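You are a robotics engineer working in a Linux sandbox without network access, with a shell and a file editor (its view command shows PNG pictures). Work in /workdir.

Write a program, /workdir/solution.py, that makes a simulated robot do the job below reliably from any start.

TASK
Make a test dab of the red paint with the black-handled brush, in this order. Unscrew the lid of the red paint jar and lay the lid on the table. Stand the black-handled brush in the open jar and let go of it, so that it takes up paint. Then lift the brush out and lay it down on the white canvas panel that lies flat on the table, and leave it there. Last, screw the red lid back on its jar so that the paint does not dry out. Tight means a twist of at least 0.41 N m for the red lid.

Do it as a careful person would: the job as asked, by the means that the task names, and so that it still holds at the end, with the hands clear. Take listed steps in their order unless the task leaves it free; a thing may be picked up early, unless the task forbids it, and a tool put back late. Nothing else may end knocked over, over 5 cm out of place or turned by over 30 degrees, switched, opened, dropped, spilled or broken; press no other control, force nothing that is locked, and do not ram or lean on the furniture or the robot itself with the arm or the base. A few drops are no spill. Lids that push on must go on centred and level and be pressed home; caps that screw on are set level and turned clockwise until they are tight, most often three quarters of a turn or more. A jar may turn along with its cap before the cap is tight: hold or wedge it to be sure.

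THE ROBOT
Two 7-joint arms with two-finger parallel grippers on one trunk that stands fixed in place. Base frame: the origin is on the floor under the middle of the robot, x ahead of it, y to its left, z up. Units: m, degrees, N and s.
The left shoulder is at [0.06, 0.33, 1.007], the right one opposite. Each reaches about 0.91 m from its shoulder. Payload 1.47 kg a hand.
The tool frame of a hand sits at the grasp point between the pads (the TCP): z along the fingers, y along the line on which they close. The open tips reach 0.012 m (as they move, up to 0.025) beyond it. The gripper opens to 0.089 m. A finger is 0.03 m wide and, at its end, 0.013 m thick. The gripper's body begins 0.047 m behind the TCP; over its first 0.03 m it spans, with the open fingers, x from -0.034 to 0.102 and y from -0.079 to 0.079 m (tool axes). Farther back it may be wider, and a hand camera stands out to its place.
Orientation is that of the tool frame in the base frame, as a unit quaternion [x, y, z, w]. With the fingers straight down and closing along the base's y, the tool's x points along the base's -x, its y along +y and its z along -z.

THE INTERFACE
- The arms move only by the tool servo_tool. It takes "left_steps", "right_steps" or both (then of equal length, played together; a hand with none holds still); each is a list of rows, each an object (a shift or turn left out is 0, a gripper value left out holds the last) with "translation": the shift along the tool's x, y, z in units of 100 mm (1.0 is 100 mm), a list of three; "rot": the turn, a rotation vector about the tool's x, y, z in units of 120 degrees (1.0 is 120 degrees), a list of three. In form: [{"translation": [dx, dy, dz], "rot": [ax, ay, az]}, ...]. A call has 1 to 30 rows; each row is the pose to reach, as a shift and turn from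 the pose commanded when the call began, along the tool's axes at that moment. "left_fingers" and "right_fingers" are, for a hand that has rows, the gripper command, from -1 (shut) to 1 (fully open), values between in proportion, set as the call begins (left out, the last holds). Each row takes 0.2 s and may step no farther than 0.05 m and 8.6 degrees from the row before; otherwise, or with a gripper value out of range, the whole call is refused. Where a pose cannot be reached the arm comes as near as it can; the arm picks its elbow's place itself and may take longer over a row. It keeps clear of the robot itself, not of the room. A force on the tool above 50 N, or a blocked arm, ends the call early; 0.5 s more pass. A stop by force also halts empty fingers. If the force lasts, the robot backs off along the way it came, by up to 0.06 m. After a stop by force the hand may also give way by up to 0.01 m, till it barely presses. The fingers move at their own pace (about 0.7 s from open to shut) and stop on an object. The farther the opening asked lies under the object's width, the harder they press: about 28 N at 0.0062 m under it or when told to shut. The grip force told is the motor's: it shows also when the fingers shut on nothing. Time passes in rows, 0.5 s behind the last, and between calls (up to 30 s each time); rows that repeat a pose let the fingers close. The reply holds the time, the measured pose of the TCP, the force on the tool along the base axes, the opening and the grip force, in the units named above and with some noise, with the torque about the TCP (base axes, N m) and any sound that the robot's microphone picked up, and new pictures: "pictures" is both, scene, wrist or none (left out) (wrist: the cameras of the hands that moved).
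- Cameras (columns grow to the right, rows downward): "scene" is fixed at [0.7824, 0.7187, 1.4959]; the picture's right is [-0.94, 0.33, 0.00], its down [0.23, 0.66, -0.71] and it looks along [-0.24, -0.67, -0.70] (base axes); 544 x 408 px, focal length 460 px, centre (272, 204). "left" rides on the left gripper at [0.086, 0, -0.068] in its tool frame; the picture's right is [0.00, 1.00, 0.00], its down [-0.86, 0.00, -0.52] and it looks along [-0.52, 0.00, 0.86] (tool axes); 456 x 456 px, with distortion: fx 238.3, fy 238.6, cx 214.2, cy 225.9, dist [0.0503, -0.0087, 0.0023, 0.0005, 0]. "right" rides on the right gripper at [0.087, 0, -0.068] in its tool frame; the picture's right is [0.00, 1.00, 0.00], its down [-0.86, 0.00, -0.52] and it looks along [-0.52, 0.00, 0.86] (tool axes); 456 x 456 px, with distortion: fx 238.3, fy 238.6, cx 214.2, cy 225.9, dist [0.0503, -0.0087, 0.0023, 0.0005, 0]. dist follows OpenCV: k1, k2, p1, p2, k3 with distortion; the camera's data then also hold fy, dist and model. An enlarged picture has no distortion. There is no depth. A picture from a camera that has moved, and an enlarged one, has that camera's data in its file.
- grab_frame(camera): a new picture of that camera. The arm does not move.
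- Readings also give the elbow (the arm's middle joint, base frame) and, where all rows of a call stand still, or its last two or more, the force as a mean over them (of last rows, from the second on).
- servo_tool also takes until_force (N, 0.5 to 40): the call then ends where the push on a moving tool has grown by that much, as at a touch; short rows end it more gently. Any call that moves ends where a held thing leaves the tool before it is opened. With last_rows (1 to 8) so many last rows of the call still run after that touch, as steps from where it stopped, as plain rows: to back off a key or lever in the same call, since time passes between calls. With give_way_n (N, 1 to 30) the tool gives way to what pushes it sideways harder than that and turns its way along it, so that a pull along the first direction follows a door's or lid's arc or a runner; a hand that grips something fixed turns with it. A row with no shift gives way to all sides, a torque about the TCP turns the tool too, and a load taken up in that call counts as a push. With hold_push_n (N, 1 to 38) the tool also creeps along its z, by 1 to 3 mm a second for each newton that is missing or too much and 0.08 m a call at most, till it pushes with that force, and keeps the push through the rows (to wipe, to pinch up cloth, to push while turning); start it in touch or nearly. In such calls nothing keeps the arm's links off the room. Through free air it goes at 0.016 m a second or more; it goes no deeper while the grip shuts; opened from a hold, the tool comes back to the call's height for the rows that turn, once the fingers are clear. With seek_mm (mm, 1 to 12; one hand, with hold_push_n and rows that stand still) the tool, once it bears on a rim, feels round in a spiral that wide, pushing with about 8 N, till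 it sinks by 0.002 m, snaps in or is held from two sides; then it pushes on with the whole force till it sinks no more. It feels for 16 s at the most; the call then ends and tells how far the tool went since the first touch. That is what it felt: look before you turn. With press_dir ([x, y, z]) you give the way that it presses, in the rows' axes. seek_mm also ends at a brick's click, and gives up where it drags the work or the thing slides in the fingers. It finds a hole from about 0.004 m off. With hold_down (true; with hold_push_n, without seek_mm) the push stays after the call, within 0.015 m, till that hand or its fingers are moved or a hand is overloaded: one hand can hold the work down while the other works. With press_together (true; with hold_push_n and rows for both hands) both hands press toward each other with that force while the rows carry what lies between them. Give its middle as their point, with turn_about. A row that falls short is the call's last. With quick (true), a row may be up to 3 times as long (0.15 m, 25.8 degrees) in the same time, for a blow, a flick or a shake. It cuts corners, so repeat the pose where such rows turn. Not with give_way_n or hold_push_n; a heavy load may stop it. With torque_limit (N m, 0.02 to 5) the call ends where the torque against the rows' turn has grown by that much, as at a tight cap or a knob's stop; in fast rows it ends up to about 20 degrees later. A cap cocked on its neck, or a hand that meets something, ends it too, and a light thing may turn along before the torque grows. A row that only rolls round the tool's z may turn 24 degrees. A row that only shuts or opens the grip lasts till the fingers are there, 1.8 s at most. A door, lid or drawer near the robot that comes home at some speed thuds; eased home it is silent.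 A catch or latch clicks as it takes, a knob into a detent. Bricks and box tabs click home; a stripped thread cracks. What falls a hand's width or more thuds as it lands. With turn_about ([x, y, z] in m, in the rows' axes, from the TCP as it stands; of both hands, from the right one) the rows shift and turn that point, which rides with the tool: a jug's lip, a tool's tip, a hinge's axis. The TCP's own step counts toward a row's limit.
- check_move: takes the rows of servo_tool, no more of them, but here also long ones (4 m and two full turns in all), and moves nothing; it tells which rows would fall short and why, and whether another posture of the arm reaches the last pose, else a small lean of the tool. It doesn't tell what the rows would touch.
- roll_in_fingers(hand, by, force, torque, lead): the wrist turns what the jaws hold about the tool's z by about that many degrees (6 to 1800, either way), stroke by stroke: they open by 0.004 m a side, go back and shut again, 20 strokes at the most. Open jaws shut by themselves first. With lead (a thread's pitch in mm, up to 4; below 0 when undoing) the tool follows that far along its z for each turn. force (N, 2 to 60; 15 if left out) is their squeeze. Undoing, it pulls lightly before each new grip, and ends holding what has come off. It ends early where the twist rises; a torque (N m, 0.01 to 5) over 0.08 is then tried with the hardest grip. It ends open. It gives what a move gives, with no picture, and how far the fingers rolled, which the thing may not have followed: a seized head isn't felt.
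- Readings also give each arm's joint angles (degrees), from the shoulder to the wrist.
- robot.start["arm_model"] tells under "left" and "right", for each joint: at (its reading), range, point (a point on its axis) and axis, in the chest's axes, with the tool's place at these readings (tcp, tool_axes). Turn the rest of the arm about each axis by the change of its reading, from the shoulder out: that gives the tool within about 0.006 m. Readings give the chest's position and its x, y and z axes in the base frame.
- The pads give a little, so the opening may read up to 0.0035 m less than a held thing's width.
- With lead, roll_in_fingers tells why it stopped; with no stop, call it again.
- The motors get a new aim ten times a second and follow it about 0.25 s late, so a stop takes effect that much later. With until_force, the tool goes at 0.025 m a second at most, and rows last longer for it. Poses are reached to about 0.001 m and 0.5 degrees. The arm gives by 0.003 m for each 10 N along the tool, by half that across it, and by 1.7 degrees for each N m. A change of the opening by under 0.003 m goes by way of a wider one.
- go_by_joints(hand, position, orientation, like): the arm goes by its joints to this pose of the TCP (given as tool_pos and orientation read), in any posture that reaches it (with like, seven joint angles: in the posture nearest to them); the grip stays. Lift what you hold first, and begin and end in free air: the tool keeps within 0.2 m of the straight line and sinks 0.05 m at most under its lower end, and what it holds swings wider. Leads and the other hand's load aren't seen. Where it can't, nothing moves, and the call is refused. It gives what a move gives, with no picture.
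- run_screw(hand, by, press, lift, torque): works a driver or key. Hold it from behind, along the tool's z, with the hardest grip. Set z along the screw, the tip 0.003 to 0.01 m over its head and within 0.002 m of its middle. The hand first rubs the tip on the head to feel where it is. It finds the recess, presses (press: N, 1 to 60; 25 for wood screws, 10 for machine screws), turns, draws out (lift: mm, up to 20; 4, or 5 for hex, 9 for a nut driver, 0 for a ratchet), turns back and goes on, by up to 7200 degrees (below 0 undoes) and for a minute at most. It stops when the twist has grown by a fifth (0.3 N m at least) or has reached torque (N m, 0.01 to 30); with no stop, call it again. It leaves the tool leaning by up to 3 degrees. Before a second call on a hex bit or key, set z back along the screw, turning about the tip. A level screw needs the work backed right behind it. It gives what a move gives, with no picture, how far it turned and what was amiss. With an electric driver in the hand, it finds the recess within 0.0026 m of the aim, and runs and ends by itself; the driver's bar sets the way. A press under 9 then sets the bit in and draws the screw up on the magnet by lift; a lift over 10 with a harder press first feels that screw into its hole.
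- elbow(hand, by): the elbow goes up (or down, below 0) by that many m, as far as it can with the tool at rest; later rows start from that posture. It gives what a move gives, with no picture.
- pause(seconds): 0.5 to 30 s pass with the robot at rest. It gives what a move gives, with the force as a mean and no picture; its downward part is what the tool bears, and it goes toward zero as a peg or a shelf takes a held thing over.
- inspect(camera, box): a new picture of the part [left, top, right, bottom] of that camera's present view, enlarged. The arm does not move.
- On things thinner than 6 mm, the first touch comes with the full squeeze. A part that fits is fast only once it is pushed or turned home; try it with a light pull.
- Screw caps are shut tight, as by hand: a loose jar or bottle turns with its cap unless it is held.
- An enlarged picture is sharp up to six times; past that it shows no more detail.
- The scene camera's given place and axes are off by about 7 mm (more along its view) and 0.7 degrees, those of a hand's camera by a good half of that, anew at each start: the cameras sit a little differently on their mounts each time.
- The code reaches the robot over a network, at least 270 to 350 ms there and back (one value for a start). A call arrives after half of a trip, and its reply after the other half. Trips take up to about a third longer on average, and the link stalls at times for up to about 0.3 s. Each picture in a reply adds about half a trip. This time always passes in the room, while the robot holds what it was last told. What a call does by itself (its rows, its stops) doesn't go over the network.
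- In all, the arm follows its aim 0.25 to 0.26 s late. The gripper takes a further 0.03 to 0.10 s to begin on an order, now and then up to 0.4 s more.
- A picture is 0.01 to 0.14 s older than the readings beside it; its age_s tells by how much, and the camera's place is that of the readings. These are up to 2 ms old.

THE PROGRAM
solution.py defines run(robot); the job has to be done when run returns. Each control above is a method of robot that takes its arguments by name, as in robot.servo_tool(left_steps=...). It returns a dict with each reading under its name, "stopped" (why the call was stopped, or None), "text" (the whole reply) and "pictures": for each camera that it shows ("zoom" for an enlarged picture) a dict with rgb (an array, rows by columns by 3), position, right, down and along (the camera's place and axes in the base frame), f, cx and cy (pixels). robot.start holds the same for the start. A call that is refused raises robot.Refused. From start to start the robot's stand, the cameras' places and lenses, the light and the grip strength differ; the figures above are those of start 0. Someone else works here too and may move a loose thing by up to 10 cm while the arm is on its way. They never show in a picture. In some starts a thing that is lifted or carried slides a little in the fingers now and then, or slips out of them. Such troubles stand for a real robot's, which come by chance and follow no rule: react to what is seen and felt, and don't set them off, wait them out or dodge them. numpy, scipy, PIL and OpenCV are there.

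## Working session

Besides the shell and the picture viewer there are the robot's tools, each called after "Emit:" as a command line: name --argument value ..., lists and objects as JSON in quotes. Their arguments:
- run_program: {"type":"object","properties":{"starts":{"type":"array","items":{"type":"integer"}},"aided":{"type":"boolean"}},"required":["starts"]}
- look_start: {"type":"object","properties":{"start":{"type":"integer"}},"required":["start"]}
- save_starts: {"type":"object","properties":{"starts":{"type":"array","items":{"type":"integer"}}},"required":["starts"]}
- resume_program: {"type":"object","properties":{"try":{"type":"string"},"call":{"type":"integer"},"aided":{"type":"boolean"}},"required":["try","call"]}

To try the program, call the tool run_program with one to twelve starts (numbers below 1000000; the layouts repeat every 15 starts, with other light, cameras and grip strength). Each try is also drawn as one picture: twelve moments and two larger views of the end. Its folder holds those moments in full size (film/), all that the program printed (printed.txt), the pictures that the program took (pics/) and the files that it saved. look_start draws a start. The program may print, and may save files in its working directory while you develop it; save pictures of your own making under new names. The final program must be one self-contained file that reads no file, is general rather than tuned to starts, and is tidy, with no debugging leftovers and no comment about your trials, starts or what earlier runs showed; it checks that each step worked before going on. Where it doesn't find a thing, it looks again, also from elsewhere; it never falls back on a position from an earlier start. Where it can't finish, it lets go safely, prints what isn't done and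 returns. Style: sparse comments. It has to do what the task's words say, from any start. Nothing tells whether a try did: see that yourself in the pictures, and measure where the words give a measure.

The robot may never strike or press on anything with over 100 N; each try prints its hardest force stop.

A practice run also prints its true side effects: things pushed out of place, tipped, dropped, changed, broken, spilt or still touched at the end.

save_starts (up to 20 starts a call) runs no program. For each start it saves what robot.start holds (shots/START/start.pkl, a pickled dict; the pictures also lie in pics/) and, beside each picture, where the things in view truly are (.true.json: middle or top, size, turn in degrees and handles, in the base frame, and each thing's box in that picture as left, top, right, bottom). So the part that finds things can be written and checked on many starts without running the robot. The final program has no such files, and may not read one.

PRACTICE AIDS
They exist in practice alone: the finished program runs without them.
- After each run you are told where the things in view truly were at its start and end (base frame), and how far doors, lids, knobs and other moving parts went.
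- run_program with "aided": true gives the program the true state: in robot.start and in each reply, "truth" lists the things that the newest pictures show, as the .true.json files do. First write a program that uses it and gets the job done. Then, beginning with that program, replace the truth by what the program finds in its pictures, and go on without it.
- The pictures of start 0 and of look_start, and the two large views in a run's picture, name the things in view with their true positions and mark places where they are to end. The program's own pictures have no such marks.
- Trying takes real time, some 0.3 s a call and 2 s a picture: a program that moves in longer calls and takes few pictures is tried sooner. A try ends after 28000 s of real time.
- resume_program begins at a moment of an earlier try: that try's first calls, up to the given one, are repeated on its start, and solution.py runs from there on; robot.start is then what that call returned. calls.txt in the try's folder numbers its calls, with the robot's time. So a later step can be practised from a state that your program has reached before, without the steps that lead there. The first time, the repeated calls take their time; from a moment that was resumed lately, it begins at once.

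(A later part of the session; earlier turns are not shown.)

```bash
cd /workdir && ls -la . dev && cat dev/motion.py && cat dev/aid.py
```

```text
.:
total 48
drwxr-xr-x  8 agent agent  4096 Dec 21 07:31 .
drwxr-xr-x 22 root  root   4096 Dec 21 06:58 ..
drwxr-xr-x  2 agent agent  4096 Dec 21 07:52 dev
drwxr-xr-x  2 agent agent  4096 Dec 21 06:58 pics
drwxr-xr-x 12 agent agent  4096 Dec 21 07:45 runs
drwxr-xr-x 22 agent agent  4096 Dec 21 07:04 shots
-rw-r--r--  1 agent agent 10951 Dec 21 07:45 solution.py
drwxr-xr-x  3 agent agent  4096 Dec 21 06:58 start0
drwxr-xr-x  2 agent agent  4096 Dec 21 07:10 tmp

dev:
total 80
drwxr-xr-x 2 agent agent 4096 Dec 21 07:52 .
drwxr-xr-x 8 agent agent 4096 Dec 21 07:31 ..
-rw-r--r-- 1 agent agent 1592 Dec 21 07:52 aid.py
-rw-r--r-- 1 agent agent 7330 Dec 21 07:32 base.py
-rw-r--r-- 1 agent agent 1997 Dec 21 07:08 e1.py
-rw-r--r-- 1 agent agent 1214 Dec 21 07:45 e10.py
-rw-r--r-- 1 agent agent 1723 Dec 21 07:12 e2.py
-rw-r--r-- 1 agent agent 1469 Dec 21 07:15 e3.py
-rw-r--r-- 1 agent agent 1879 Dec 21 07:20 e4.py
-rw-r--r-- 1 agent agent  502 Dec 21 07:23 e5.py
-rw-r--r-- 1 agent agent 1315 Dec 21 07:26 e6.py
-rw-r--r-- 1 agent agent 1840 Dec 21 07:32 e7.py
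-rw-r--r-- 1 agent agent 2308 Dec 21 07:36 e8.py
-rw-r--r-- 1 agent agent 1356 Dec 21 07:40 e9.py
-rw-r--r-- 1 agent agent 2407 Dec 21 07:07 kin.py
-rw-r--r-- 1 agent agent  546 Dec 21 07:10 mont.py
-rw-r--r-- 1 agent agent 7298 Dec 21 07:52 motion.py
-rw-r--r-- 1 agent agent 1287 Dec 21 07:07 t1.py
"""Test dab of red paint: open the jar, dip the brush, lay it on the panel, close the jar."""
import cv2
import numpy as np
from scipy import ndimage
from scipy.optimize import least_squares
from scipy.spatial.transform import Rotation as Rot

UP = np.array([0.0, 0.0, 1.0])
FLAT = np.array([1.0, 1.0, 0.0])

# Sizes of the things, in m.
JAR_HEIGHT, JAR_RADIUS, MOUTH_RADIUS = 0.062, 0.0275, 0.0255
LID_RADIUS, LID_HEIGHT, SHUT_HEIGHT = 0.029, 0.012, 0.065
BRUSH_LENGTH, FERRULE_END, BRUSH_RADIUS = 0.175, 0.045, 0.0032
PANEL_SIZE, PANEL_HEIGHT = (0.254, 0.203), 0.004

FULL_GAP, FINGER_WIDTH = 0.0888, 0.03


class Trouble(Exception):
    """A step did not work; the message says what was seen or felt."""


def norm(v):
    return float(np.linalg.norm(v))


def unit(v):
    return np.asarray(v, float) / norm(v)


def sin(deg):
    return np.sin(np.radians(deg))


def cos(deg):
    return np.cos(np.radians(deg))


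def heading(deg):
    return np.array([cos(deg), sin(deg), 0.0])


def azimuth(v):
    return float(np.degrees(np.arctan2(v[1], v[0])))


def wrap(deg, middle=0.0):
    return middle + (deg - middle + 180) % 360 - 180


def lean(az, tilt):
    """Tool axes: the camera's side faces az, and the hand leans to that side by tilt."""
    x = heading(az) * cos(tilt) - UP * sin(tilt)
    z = -heading(az) * sin(tilt) - UP * cos(tilt)
    return np.column_stack([x, np.cross(z, x), z])


def tip_reach(gap):
    """How far the fingertips reach beyond the TCP at this opening."""
    return np.sqrt(0.055 ** 2 - (0.0355 - (FULL_GAP - gap) / 2) ** 2) - 0.030


def segment_distance(p, a, b):
    p, a, b = p * FLAT, a * FLAT, b * FLAT
    return norm(a + (b - a) * np.clip((p - a) @ (b - a) / ((b - a) @ (b - a)), 0, 1) - p)


class Hand:
    """One arm. A pose is (position, az, tilt), as in lean()."""

    def __init__(self, robot, name):
        self.robot, self.name = robot, name
        self.shoulder = np.array(robot.start["chest position"]) + robot.start["arm_model"][name]["point"][0]
        self.other = None
        self.read(robot.start)
        self.resync()

    def read(self, reply):
        n = self.name
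        self.p = np.array(reply[n + "_tool_pos"])
        self.R = Rot.from_quat(reply[n + "_orientation"]).as_matrix()
        self.gap = reply[n + "_finger_gap"]
        self.force = np.array(reply.get(n + "_mean force", reply[n + "_force"]))
        self.torque = np.array(reply[n + "_torque"])

    def resync(self):
        self.aim, self.aim_R = self.p, self.R

    def update(self, reply):
        for hand in (self, self.other):
            hand.read(reply)
            if norm(hand.aim - hand.p) > 0.004 + 0.0012 * norm(hand.force):
                hand.resync()

    def bearing(self, p):
        return azimuth(p - self.shoulder)

    def pose(self):
        az = wrap(azimuth(np.cross(UP, self.aim_R[:, 1])), self.bearing(self.aim))
        tilt = np.degrees(np.arctan2(-self.aim_R[:, 2] @ heading(az), -self.aim_R[2, 2]))
        return self.aim, az, float(tilt)

    def rows(self, poses):
        return [{"translation": (self.aim_R.T @ (p - self.aim) / 0.1).tolist(),
                 "rot": (Rot.from_matrix(self.aim_R.T @ lean(az, tilt)).as_rotvec(degrees=True) / 120).tolist()}
                for p, az, tilt in poses]

    def path(self, start, end, step, angle):
        (p0, az0, tilt0), (p1, az1, tilt1) = start, end
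        az1 = wrap(az1, self.bearing(p1))
        n = int(np.ceil(max(norm(p1 - p0) / step, np.hypot(az1 - az0, tilt1 - tilt0) / angle, 1e-6)))
        parts = np.arange(1, n + 1) / n
        if n > 2 and step > 0.01:
            parts = np.r_[0.3 / n, parts[:-1], 1 - 0.3 / n, 1]
        return [(p0 + (p1 - p0) * f, az0 + (az1 - az0) * f, tilt0 + (tilt1 - tilt0) * f) for f in parts]

    def can_reach(self, *poses, spare=0.012):
        """Whether the arm can go through these poses, with some reach to spare."""
        way = [self.pose()]
        for p, az, tilt in poses:
            way += self.path(way[-1], (p + spare * heading(self.bearing(p)), az, tilt), 0.01 / 1e-2, 60)
        text = self.robot.check_move(**{self.name + "_steps": self.rows(way[1:31])})["text"]
        debug("check", self.name, text[:150])  #DEV
        return "every row is in reach" in text

    def play(self, poses, gap=None, **options):
        """Runs the poses; returns False if the arm stopped on the way."""
        while poses:
            count = next((i for i, (_, az, _) in enumerate(poses[:30]) if abs(wrap(az - self.pose()[1])) > 140), 30)
            part, poses = poses[:count], poses[count:]
            options[self.name + "_steps"] = self.rows(part)
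            if gap is not None:
                options[self.name + "_fingers"] = float(2 * gap / FULL_GAP - 1)
            reply = self.robot.servo_tool(pictures="none", **options)
            self.aim, self.aim_R = part[-1][0], lean(*part[-1][1:])
            self.update(reply)
            self.stopped = reply["stopped"]
            log(self, reply)  #DEV
            if self.stopped or "hold_push_n" in options:
                self.resync()
            if self.stopped:
                return False
        return True

    def go(self, p, az=None, tilt=None, step=0.04, **options):
        now = self.pose()
        end = (np.asarray(p), now[1] if az is None else az, now[2] if tilt is None else tilt)
        return self.play(self.path(now, end, step, 7.5), **options)

    def move(self, p, az=None, tilt=None, **options):
        """A move through free air that has to arrive."""
        if not self.go(p, az, tilt, **options) or norm(self.p - p) > 0.012:
            raise Trouble(f"the {self.name} hand did not arrive ({self.stopped or 'out of reach'})")

    def rise(self, z, **options):
        if self.aim[2] < z - 0.002:
            self.move(self.aim * FLAT + z * UP, **options)

    def settle(self, p, within=0.0006):
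        for _ in range(3):
            if norm(p - self.p) < within:
                break
            self.aim = self.p + 0.3 * (self.aim - self.p) * (norm(p - self.p) < 0.0015)
            self.go(p)

    def wait(self, rows=4):
        return self.play([self.pose()] * rows)

    def grip(self, gap):
        self.play([self.pose()], gap=gap)

    def turn(self, axis, by, step=7.5, rise=0.0, **options):
        """Turns the hand about the upright line through the point axis."""
        p, az, tilt = self.pose()
        n = int(np.ceil(abs(by) / step))
        poses = [(axis + Rot.from_euler("z", by * f, degrees=True).apply(p - axis) + UP * rise * f, az + by * f, tilt)
                 for f in np.arange(1, n + 1) / n]
        return self.play(poses, **options)

    def swing(self, p, az, tilt, wrist):
        """Goes by the joints, into the elbow-up posture with these wrist angles."""
        sign = 1 if self.name == "right" else -1
        like = [sign * self.bearing(p), 15, 0, 100, *wrist]
        reply = self.robot.go_by_joints(hand=self.name, position=p.tolist(), like=like,
                                        orientation=Rot.from_matrix(lean(az, tilt)).as_quat().tolist())
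        self.aim, self.aim_R = p, lean(az, tilt)
        self.update(reply)
        log(self, reply)  #DEV
        if norm(self.p - p) > 0.012:
            raise Trouble(f"the {self.name} hand did not arrive ({reply['stopped']})")


import pickle, time as _time
_n = [0]
_last = {}


def debug(*a):
    print(" ", *[np.round(x, 4).tolist() if isinstance(x, np.ndarray) else round(x, 4) if isinstance(x, float) else x for x in a])


def log(hand, r):
    n = hand.name
    extra = [l[:140] for l in r["text"].split("\n") if not l.startswith(("left_", "right_", "chest", "clock", "stopped", "stops so")) and "joints allow" not in l]
    _, az, tilt = hand.pose()
    print(f"[{r['clock']:.1f}] {n[0]} {r[n+'_tool_pos']} az={az:.0f},{tilt:.0f} gap={r[n+'_finger_gap']} g={r[n+'_grip_force']} F={np.round(hand.force,1).tolist()} Tz={r[n+'_torque'][2]} q={[round(x) for x in r[n+'_joint angles']]} {(r['stopped'] or '')[11:90]} {extra or ''}")
    watch(r)


def watch(r):
    for t in r.get("truth", []):
        if t["name"] in ("jar of red paint", "red lid", "paint brush", "small canvas panel"):
            old = _last.get(t["name"])
            now = (t["centre"], t["yaw"], t["tilt"])
            if old is None or norm(np.subtract(old[0][0], now[0])) > 0.0015 or abs(wrap(old[0][1] - now[1])) > 2 or abs(old[0][2] - now[2]) > 1:
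                print("      T", t["name"], *now)
                _last[t["name"]] = (now, t)
            else:
                _last[t["name"]] = (old[0], t)


def true(name):
    return _last[name][1]


def record(tag, cam, pic, reply, hands):
    watch(reply)
    _n[0] += 1
    d = dict(tag=tag, cam=cam, pic=pic, truth={k: v[1] for k, v in _last.items()}, hands={h.name: (h.p, h.R, h.gap) for h in hands}, keys=list(reply))
    pickle.dump(d, open(f"look_{_n[0]:03d}_{tag}.pkl", "wb"))
```

```bash
cd /workdir && cat dev/base.py && for i in 4 7 8 10; do echo "#### e$i"; cat dev/e$i.py; done
```

```text
class Hand:
    def __init__(self, robot, name):
        self.robot, self.name = robot, name
        start = robot.start
        if "arm_model" not in start:
            start = MODEL
        self.chain = Chain(start, name)
        self.read(robot.start)
        self.aim_p, self.aim_R = self.p, self.R

    def read(self, reply):
        n = self.name
        self.reply = reply
        self.p = np.array(reply[n + "_tool_pos"])
        self.R = Rot.from_quat(reply[n + "_orientation"]).as_matrix()
        self.q = np.radians(reply[n + "_joint angles"])
        self.gap = reply[n + "_finger_gap"]
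        self.force = np.array(reply[n + "_force"])
        self.torque = np.array(reply[n + "_torque"])
        return reply

    def play(self, poses, fingers=None, **options):
        p0, R0 = self.aim_p, self.aim_R
        options[self.name + "_steps"] = [row(R0.T @ (p - p0), rotvec(R0.T @ R)) for p, R in poses]
        if fingers is not None:
            options[self.name + "_fingers"] = float(fingers)
        options.setdefault("pictures", "none")
        r = self.read(self.robot.servo_tool(**options))
        self.aim_p, self.aim_R = poses[-1]
        if r["stopped"] or "hold_push_n" in options or np.linalg.norm(self.aim_p - self.p) > 0.008:
            self.aim_p, self.aim_R = self.p, self.R
        log(self.name, r, options)
        return r

    def line(self, p, R, step=0.04, angle=8.0):
        shift, spin = p - self.aim_p, rotvec(R @ self.aim_R.T)
        n = max(1, int(np.ceil(max(np.linalg.norm(shift) / step, np.degrees(np.linalg.norm(spin)) / angle))))
        return [(self.aim_p + shift * k / n, Rot.from_rotvec(spin * k / n).as_matrix() @ self.aim_R) for k in range(1, n + 1)]

    def move(self, p, R=None, step=0.04, **options):
        poses = self.line(np.asarray(p), self.aim_R if R is None else R, step)
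        for i in range(0, len(poses), 30):
            reply = self.play(poses[i:i + 30], **options)
            if reply["stopped"]:
                break
        return reply

    def glide(self, p, az, tilt, step=0.03, **options):
        az0 = azimuth(np.cross(self.aim_R[:, 1], -UP))
        mid = azimuth(self.aim_p - self.chain.shoulder)
        az0 = mid + (az0 - mid + 180) % 360 - 180
        tilt0 = np.degrees(np.arctan2(-self.aim_R[:, 2] @ heading(az0), -self.aim_R[2, 2]))
        p0 = self.aim_p
        n = int(np.ceil(max(np.linalg.norm(p - p0) / step, np.hypot(az - az0, tilt - tilt0) / 7.5, 1)))
        poses = [(p0 + (p - p0) * f, lean(az0 + (az - az0) * f, tilt0 + (tilt - tilt0) * f)) for f in np.arange(1, n + 1) / n]
        for i in range(0, n, 15):
            r = self.play(poses[i:i + 15], **options)
            if r["stopped"]:
                break
        return r

    def settle(self, p, R):
        for _ in range(3):
            if np.linalg.norm(p - self.p) < 0.0005 and np.linalg.norm(rotvec(R @ self.R.T)) < 0.006:
                break
            self.aim_p, self.aim_R = self.p, self.R
            self.move(p, R)

    def fingers(self, value):
        return self.play([(self.aim_p, self.aim_R)], value)

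    def rest(self, n=3):
        return self.play([(self.aim_p, self.aim_R)] * n)

    def arc(self, pivot, by, step=8.0, rise=0.0, **options):
        n = max(1, int(np.ceil(abs(by) / step)))
        turns = [turn(UP, by * k / n) for k in range(1, n + 1)]
        return self.play([(pivot + T @ (self.aim_p - pivot) + UP * rise * (k + 1) / n, T @ self.aim_R) for k, T in enumerate(turns)], **options)

    def swing(self, p, R, like=None):
        kw = {} if like is None else {"like": [float(x) for x in np.degrees(like)]}
        r = self.read(self.robot.go_by_joints(hand=self.name, position=[float(x) for x in p], orientation=Rot.from_matrix(R).as_quat().tolist(), **kw))
        self.aim_p, self.aim_R = p, R
        log(self.name, r, {})
        return r


def row(shift=(0, 0, 0), spin=(0, 0, 0)):
    return {"translation": [float(v) / 0.1 for v in shift], "rot": [float(np.degrees(v)) / 120 for v in spin]}


def log(n, r, options):
    extra = [l[:110] for l in r["text"].split("\n") if not l.startswith(("left_", "right_", "chest", "clock", "stopped")) and "joints allow" not in l]
    print(f"[{r['clock']:.1f}] {n} p={r[n+'_tool_pos']} gap={r[n+'_finger_gap']} g={r[n+'_grip_force']} F={r[n+'_force']} T={r[n+'_torque']} q={r[n+'_joint angles']} stop={(r['stopped'] or '')[:75]} {extra}")


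def truth(reply, name):
    for t in reply["truth"]:
        if t["name"] == name:
            return t


def project(pic, P):
    d = np.asarray(P) - pic["position"]
    z = d @ pic["along"]
    return np.array([pic["cx"] + pic["f"] * (d @ pic["right"]) / z, pic["cy"] + pic["f"] * (d @ pic["down"]) / z]), z


def zoom(robot, cam, P, size):
    pic = robot.grab_frame(camera=cam)["pictures"][cam]
    (u, v), z = project(pic, P)
    h = size * pic["f"] / z / 2
    H, W = pic["rgb"].shape[:2]
    return robot.inspect(camera=cam, box=[int(max(0, u - h)), int(max(0, v - h)), int(min(W, u + h)), int(min(H, v + h))])


def side(psi, pitch):
    return frame(UP, heading(psi) * np.cos(np.radians(pitch)) - UP * np.sin(np.radians(pitch)))


def lean(az, tilt):
    return frame(heading(az), -UP * np.cos(np.radians(tilt)) - heading(az) * np.sin(np.radians(tilt)))


def arc(hand, pivot, by, step=8.0, rise=0.0, p=None, R=None):
    p = hand.p if p is None else p
    R = hand.R if R is None else R
    n = max(1, int(np.ceil(abs(by) / step)))
    rows = []
    for k in range(1, n + 1):
        T = turn(UP, by * k / n)
        rows.append(row(R.T @ (pivot + T @ (p - pivot) + UP * rise * k / n - p), R.T @ UP * np.radians(by * k / n)))
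    return rows


def azimuth(v):
    return float(np.degrees(np.arctan2(v[1], v[0])))


MODEL = {'arm_model': {'left': {'at': [-86.71, -20.28, 70.82, 111.22, 19.68, 76.52, 158.18], 'range': [[-175.0, 175.0], [-116.0, 118.0], [-175.0, 175.0], [-3.0, 181.0], [-175.0, 175.0], [-95.0, 178.0], [-175.0, 175.0]], 'point': [[0.06, 0.33, 0.0], [0.06, 0.33, 0.0], [0.0542, 0.2286, 0.2748], [0.1046, 0.2419, 0.2808], [0.4393, 0.3478, 0.2718], [0.4393, 0.3478, 0.2718], [0.5098, 0.376, 0.1748]], 'axis': [[0.0, 0.0, -1.0], [-0.9983, 0.0575, 0.0], [0.0199, 0.3461, -0.938], [-0.277, 0.9033, 0.3274], [-0.9027, -0.3614, 0.2334], [-0.3717, 0.9284, 0.0], [0.0003, 0.0001, 1.0]], 'slides': [False, False, False, False, False, False, False], 'tcp': [0.5098, 0.376, 0.025], 'tool_axes': [[-1.0, 0.0, 0.0003], [0.0, 1.0, -0.0001], [-0.0003, -0.0001, -1.0]]}, 'right': {'at': [37.13, -11.91, 1.49, 112.96, 0.3, 78.92, -141.43], 'range': [[-175.0, 175.0], [-116.0, 118.0], [-175.0, 175.0], [-3.0, 181.0], [-175.0, 175.0], [-95.0, 178.0], [-175.0, 175.0]], 'point': [[0.06, -0.33, 0.0], [0.06, -0.33, 0.0], [0.0118, -0.3665, 0.2867], [0.0519, -0.3344, 0.2975], [0.3262, -0.1154, 0.308], [0.3262, -0.1154, 0.308], [0.3857, -0.0681, 0.211]], 'axis': [[0.0, 0.0, 1.0], [-0.6036, 0.7973, 0.0], [-0.1646, -0.1246, 0.9785], [-0.6238, 0.7816, -0.0054], [0.7678, 0.6114, -0.1916], [-0.623, 0.7822, -0.0003], [0.0007, 0.0002, -1.0]], 'slides': [False, False, False, False, False, False, False], 'tcp': [0.3858, -0.068, 0.0612], 'tool_axes': [[-1.0, 0.0007, -0.0007], [0.0007, 1.0, 0.0002], [0.0007, 0.0002, -1.0]]}}, 'chest position': [0.0, 0.0001, 1.0071], 'chest axes': [[1.0, 0.0, 0.0], [0.0, 1.0, 0.0], [0.0, 0.0, 1.0]]}
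#### e4


def tr(robot):
    r = robot.grab_frame(camera="scene")
    print("   TRUTH", [(t["name"], t["centre"], t["yaw"], t["tilt"]) for t in r["truth"] if "red" in t["name"]])


def run(robot):
    L, Rh = Hand(robot, "left"), Hand(robot, "right")
    jar = np.array(truth(robot.start, "jar of red paint")["centre"])
    psi = 75
    R = lean(psi, 10)
    p = jar + [0, 0.05, 0.15]
    L.swing(p, R, L.chain.inverse(p, R, np.radians([20, 30, 0, 90, 0, 60, 90])))
    R = side(psi, 19)
    P = np.array([jar[0], jar[1], 0.777]) - 0.012 * R[:, 2]
    pre = P - 0.06 * heading(psi)
    q = Rh.chain.inverse(pre + 0.1 * UP, R, np.radians([27, 49, -3, 105, 125, 61, -150]))
    Rh.swing(pre + 0.1 * UP, R, q)
    Rh.move(pre + 0.02 * UP, R)
    Rh.move(pre, R, until_force=4)
    Rh.move(P, R, until_force=4)
    Rh.settle(P, R)
    Rh.fingers(-1)
    c = np.array([jar[0], jar[1], 0.809])
    R2 = lean(psi - 45, 10)
    top = c - 0.0165 * R2[:, 2]
    L.move(top + 0.025 * UP + 0.02 * heading(psi), R2, fingers=0.6)
    L.move(top + 0.025 * UP, R2)
    L.move(top, R2, until_force=3)
    L.settle(top, R2)
    for k in range(12):
        L.fingers(-1)
        if k == 0:
            for j in range(6):
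                L.arc(c, 2.5, step=1.25)
            L.arc(c, 75, rise=0.0006)
        else:
            L.arc(c, 90, rise=0.0007)
        L.rest()
        tr(robot)
        p0 = L.aim_p
        r = L.move(p0 + 0.004 * UP, step=0.001, until_force=5)
        if not r["stopped"]:
            L.rest()
            r = L.move(p0 + 0.01 * UP, step=0.001, until_force=5)
            if not r["stopped"]:
                break
        L.move(p0)
        L.fingers(0.55)
        L.arc(c, -90)
    L.move(L.aim_p + 0.03 * UP, step=0.01)
    tr(robot)
    zoom(robot, "right", jar + 0.04 * UP, 0.1)
    zoom(robot, "left", jar + 0.04 * UP, 0.12)
    zoom(robot, "scene", jar + 0.04 * UP, 0.15)
#### e7


def tr(r):
    print("   TRUTH", [(t["name"][:7], t["centre"], t["yaw"], t["tilt"], t["foot_top_z"]) for t in r["truth"] if "red" in t["name"] or "paint brush" == t["name"]])
    return r


def run(robot):
    L, Rh = Hand(robot, "left"), Hand(robot, "right")
    jar = np.array([0.65, 0.146, 0.75])
    L.glide(np.array([0.55, 0.24, 0.80]), 75, 10)
    tr(L.move(L.aim_p - 0.04 * UP, step=0.003, until_force=3))
    tr(L.fingers(0.7))
    tr(L.move(L.aim_p + 0.12 * UP))
    Rh.fingers(1)
    Rh.move(Rh.aim_p - 0.07 * heading(75) + 0.01 * UP)
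    Rh.move(Rh.aim_p - 0.12 * heading(60) + 0.15 * UP)
    tip = np.array([0.65, 0.2125, 0.753])
    g = 20
    R = lean(-90, -g)
    corner = tip + [0, 0.122, -0.003]
    P = corner - 0.0247 * R[:, 2] + 0.015 * R[:, 0]
    L.glide(P + 0.06 * UP, -90, -g, fingers=-0.3)
    L.move(P + 0.008 * UP)
    zoom(robot, "left", tip + [0, 0.07, 0], 0.2)
    L.move(P - 0.006 * UP, step=0.002, until_force=2.5)
    print("touch", L.p - P)
    L.move(L.p + 0.0005 * UP)
    tr(L.fingers(-1))
    t_tool = L.R.T @ (tip - L.p)
    tr(L.move(L.aim_p + 0.06 * UP, step=0.015))
    robot.grab_frame(camera="left")
    zoom(robot, "scene", L.p, 0.25)
    h, a = 45, 30
    az, tilt = h - 180, 90 - a - g
    R = lean(az, tilt)
    L.move(L.aim_p + 0.1 * UP)
    L.glide(jar + 0.085 * UP - R @ t_tool, az, tilt)
    tr(L.rest())
    robot.grab_frame(camera="left")
    L.move(jar + 0.012 * UP - 0.016 * heading(h) - R @ t_tool, step=0.01)
    tr(L.move(jar - 0.004 * UP - 0.018 * heading(h) - R @ t_tool, step=0.002, until_force=1.5))
    print("tip", L.p + L.R @ t_tool)
    robot.grab_frame(camera="left")
    zoom(robot, "scene", L.p, 0.25)
    tr(L.fingers(-0.3))
    tr(L.move(L.aim_p - 0.06 * R[:, 2]))
    tr(L.rest(8))
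    robot.grab_frame(camera="left")
    zoom(robot, "scene", jar + 0.07 * UP, 0.2)
#### e8


def tr(r):
    print("   TRUTH", [(t["name"][:7], t["centre"], t["yaw"], t["tilt"], t["foot_top_z"]) for t in r["truth"] if "red" in t["name"] or "paint brush" == t["name"]])
    return r


def run(robot):
    L, Rh = Hand(robot, "left"), Hand(robot, "right")
    jar = np.array([0.649, 0.145, 0.75])
    h, a, g = 47, 36, 38
    d = heading(h) * np.sin(np.radians(a)) + UP * np.cos(np.radians(a))
    n = -heading(h) * np.cos(np.radians(a)) + UP * np.sin(np.radians(a))
    tip = np.array([0.668, 0.166, 0.825]) - 0.0875 * d
    az, tilt = h - 180, 90 - a - g
    R = lean(az, tilt)
    corner = tip + 0.122 * d - 0.006 * n
    P = corner - 0.0247 * R[:, 2] + 0.015 * R[:, 0]
    L.glide(P - 0.05 * R[:, 2], az, tilt)
    robot.grab_frame(camera="left")
    L.move(P, step=0.015)
    L.settle(P, R)
    tr(L.fingers(-1))
    t_tool = L.R.T @ (tip - L.p)
    R = lean(az, tilt + 6)
    L.move(tip + 0.006 * UP + 0.003 * heading(h) - R @ t_tool, R)
    tr(L.move(jar + 0.085 * UP - R @ t_tool, R, step=0.015))
    robot.grab_frame(camera="left")
    L.move(L.aim_p + 0.01 * UP)
    panel = np.array([0.68, -0.16, 0.754])
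    az = -40
    R = lean(az, -g)
    goal = panel + 0.0875 * heading(az) + 0.006 * UP
    L.glide(goal + 0.13 * UP - R @ t_tool, az, -g)
    tr(L.move(goal + 0.012 * UP - R @ t_tool))
    robot.grab_frame(camera="left")
    tr(L.move(goal - 0.008 * UP - R @ t_tool, step=0.002, until_force=2))
    tr(L.fingers(-0.4))
    tr(L.move(L.aim_p + 0.12 * UP))
    robot.grab_frame(camera="left")
    zoom(robot, "scene", panel, 0.35)
    # lid
    psi = 75
    lid = np.array([0.549, 0.235, 0.756])
    R2 = lean(psi + 45, 10)
    top = lid - 0.018 * R2[:, 2]
    L.glide(top + 0.12 * UP, psi + 45, 10, fingers=0.8)
    L.move(top + 0.01 * UP)
    L.move(top - 0.005 * UP, step=0.002, until_force=2.5)
    L.move(L.p + 0.002 * UP)
    tr(L.fingers(-1))
    c_tool = L.R.T @ (lid - L.p)
    print("c_tool", c_tool)
    tr(L.move(L.aim_p + 0.10 * UP))
    R = side(psi, 19)
    P = np.array([jar[0], jar[1], 0.777]) - 0.009 * R[:, 2]
    pre = P - 0.06 * heading(psi)
    Rh.move(pre + 0.03 * UP, R)
    Rh.move(pre, R, until_force=4)
    Rh.move(P, R, until_force=4)
    tr(Rh.fingers(-1))
    L.move(jar + 0.10 * UP - R2 @ c_tool)
    L.move(jar + 0.078 * UP - R2 @ c_tool)
    tr(L.rest())
#### e10


def tr(r):
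    print("   TRUTH", [(t["centre"], t["yaw"], t["tilt"]) for t in r["truth"] if "red" in t["name"]], r["right_finger_gap"], r["right_torque"])
    return r


def run(robot):
    L, Rh = Hand(robot, "left"), Hand(robot, "right")
    assert L.gap > 0.05
    r = tr(L.rest())
    j, l = np.array(truth(r, "jar of red paint")["centre"]), np.array(truth(r, "red lid")["centre"])
    assert np.linalg.norm(j - l) < 0.07
    base = L.aim_p + (j - l) * [1, 1, 0] - 0.012 * UP
    for off in ([0.006, 0], [0.004, 0], [0.003, 0], [0.002, 0], [0, -0.003], [0, 0]):
        L.move(base + np.r_[off, 0])
        tr(L.move(L.aim_p - 0.02 * UP, step=0.002, until_force=5))
        tr(L.move(L.aim_p - 0.003 * UP))
        if off != [0, 0]:
            tr(L.move(base + np.r_[off, 0], step=0.005, until_force=8))
    c = j * [1, 1, 0] + 0.81 * UP
    for k in range(6):
        for i in range(3):
            r = tr(L.arc(c, -30, step=4, rise=-0.0003, torque_limit=0.3))
            if r["stopped"]:
                break
        if r["stopped"]:
            break
        L.fingers(0.55)
        L.arc(c, 90)
        L.fingers(-1)
    for i in range(8):
        r = tr(L.arc(c, -2, step=1))
    tr(L.fingers(0.55))
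```

View /workdir/start0/pics/000_scene.png

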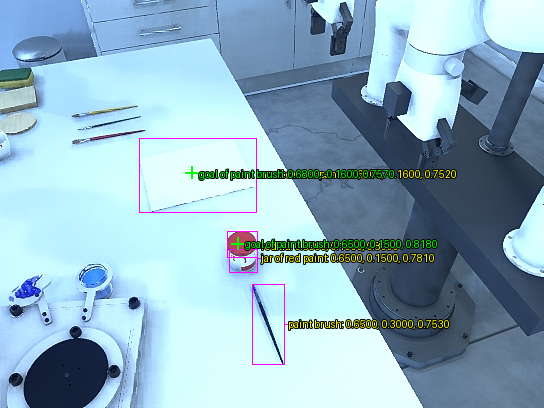

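```bash
cd /workdir && ls runs runs/011* shots/3 shots/3/pics; cat shots/3/pics/000_scene.true.json | head -120; cat dev/mont.py; cat dev/kin.py
```

```text
runs:
002_start3
003_start3
004_start3
005_start3
006_start3
007_start3
008_start3
009_start3
010_start3
011_start3

runs/011_start3:
calls.txt
film
film.png
printed.txt
solution.py

shots/3:
pics
start.pkl

shots/3/pics:
000_left.json
000_left.png
000_left.true.json
000_right.json
000_right.png
000_right.true.json
000_scene.json
000_scene.png
000_scene.true.json
{"time_s": 0.0, "things": [{"name": "jar of red paint", "centre": [0.65, 0.15, 0.781], "size": [0.055, 0.055, 0.062], "yaw": -90.0, "tilt": 0, "foot_top_z": [0.75, 0.812], "box": [310, 295, 345, 325]}, {"name": "paint brush", "centre": [0.65, 0.3, 0.753], "size": [0.175, 0.007, 0.007], "yaw": -90.0, "tilt": 1, "foot_top_z": [0.748, 0.758], "box": [364, 315, 473, 331]}, {"name": "small canvas panel", "centre": [0.68, -0.16, 0.752], "size": [0.203, 0.254, 0.004], "yaw": -90.0, "tilt": 0, "foot_top_z": [0.75, 0.754], "box": [50, 252, 218, 374]}, {"name": "red lid", "centre": [0.65, 0.15, 0.809], "size": [0.058, 0.058, 0.012], "yaw": -90.0, "tilt": 0, "foot_top_z": [0.803, 0.815], "box": [310, 273, 347, 303]}]}import sys, cv2, numpy as np
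out=sys.argv[1]; cols=int(sys.argv[2]); H=int(sys.argv[3]); fs=sys.argv[4:]
ims=[]
for f in fs:
    im=cv2.imread(f); im=cv2.resize(im,(int(im.shape[1]*H/im.shape[0]),H),interpolation=cv2.INTER_CUBIC if H>im.shape[0] else cv2.INTER_AREA)
    cv2.putText(im,'/'.join(f.split('/')[-3::2])[-28:],(3,14),0,0.45,(0,160,0),1); ims.append(im)
rows=[np.hstack(ims[i:i+cols]) for i in range(0,len(ims),cols)]
W=max(r.shape[1] for r in rows)
cv2.imwrite(out,np.vstack([np.pad(r,((0,0),(0,W-r.shape[1]),(0,0))) for r in rows]))
import numpy as np
from scipy.spatial.transform import Rotation as Rot

UP = np.array([0.0, 0.0, 1.0])


def unit(v):
    v = np.asarray(v, float)
    return v / np.linalg.norm(v)


def heading(deg):
    return np.array([np.cos(np.radians(deg)), np.sin(np.radians(deg)), 0.0])


def turn(axis, deg):
    return Rot.from_rotvec(unit(axis) * np.radians(deg)).as_matrix()


def frame(x, z):
    z = unit(z)
    x = unit(np.asarray(x, float) - np.dot(x, z) * z)
    return np.column_stack([x, np.cross(z, x), z])


def rotvec(R):
    return Rot.from_matrix(R).as_rotvec()


class Chain:
    """Forward and inverse kinematics of one arm, in the base frame."""

    def __init__(self, start, hand):
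        m = start["arm_model"][hand]
        origin, axes = np.array(start["chest position"]), np.array(start["chest axes"]).T
        self.at = np.radians(m["at"])
        self.lo, self.hi = np.radians(m["range"]).T
        self.points = np.array(m["point"]) @ axes.T + origin
        self.axes = np.array([unit(axes @ a) for a in m["axis"]])
        self.tcp = axes @ m["tcp"] + origin
        self.tool = Rot.from_matrix(axes @ np.array(m["tool_axes"]).T).as_matrix()
        self.shoulder = self.points[0]
        self.skew = np.array([np.cross(np.eye(3), a) for a in self.axes])
        self.skew2 = self.skew @ self.skew

    def forward(self, q):
        d = q - self.at
        turns = np.eye(3) + np.sin(d)[:, None, None] * self.skew + (1 - np.cos(d))[:, None, None] * self.skew2
        R, t = np.eye(3), np.zeros(3)
        points, axes = np.empty((7, 3)), np.empty((7, 3))
        for i in range(7):
            points[i], axes[i] = R @ self.points[i] + t, R @ self.axes[i]
            R = R @ turns[i]
            t = points[i] - R @ self.points[i]
        return R @ self.tcp + t, R @ self.tool, points, axes

    def inverse(self, p, R, q, margin=np.radians(6), steps=60):
        q = np.array(q, float)
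        for _ in range(steps):
            tcp, tool, points, axes = self.forward(q)
            err = np.r_[p - tcp, 0.3 * rotvec(R @ tool.T)]
            size = np.linalg.norm(err)
            if size < 3e-4:
                return q
            J = np.vstack([np.cross(axes, tcp - points).T, 0.3 * axes.T])
            step = J.T @ np.linalg.solve(J @ J.T + 4e-4 * np.eye(6), err * min(1, 0.1 / size))
            q = np.clip(q + step, self.lo + margin, self.hi - margin)
        return None
```

```bash
cd /workdir && ls runs/*/pics | head -80; python dev/mont.py tmp/a.png 4 400 shots/{0,1,2,3}/pics/000_left.png shots/{4,5,6,7}/pics/000_left.png
```

```text
runs/002_start3/pics:
000_left.json
000_left.png
000_right.json
000_right.png
000_scene.json
000_scene.png
001_scene.json
001_scene.png
002_zoom.json
002_zoom.png
004_left.json
004_left.png
005_zoom.json
005_zoom.png
008_left.json
008_left.png
009_zoom.json
009_zoom.png
015_scene.json
015_scene.png
017_right.json
017_right.png
018_zoom.json
018_zoom.png
022_scene.json
022_scene.png
023_zoom.json
023_zoom.png
024_left.json
024_left.png
025_zoom.json
025_zoom.png
038_scene.json
038_scene.png
039_zoom.json
039_zoom.png
040_right.json
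040_right.png
041_left.json
041_left.png

runs/003_start3/pics:
000_left.json
000_left.png
000_right.json
000_right.png
000_scene.json
000_scene.png
030_scene.json
030_scene.png
031_zoom.json
031_zoom.png
061_right.json
061_right.png
062_left.json
062_left.png

runs/004_start3/pics:
000_left.json
000_left.png
000_right.json
000_right.png
000_scene.json
000_scene.png
024_scene.json
024_scene.png
025_zoom.json
025_zoom.png
028_scene.json
028_scene.png
029_zoom.json
029_zoom.png
033_scene.json
033_scene.png
034_zoom.json
034_zoom.png
056_right.json
056_right.png
057_left.json
```

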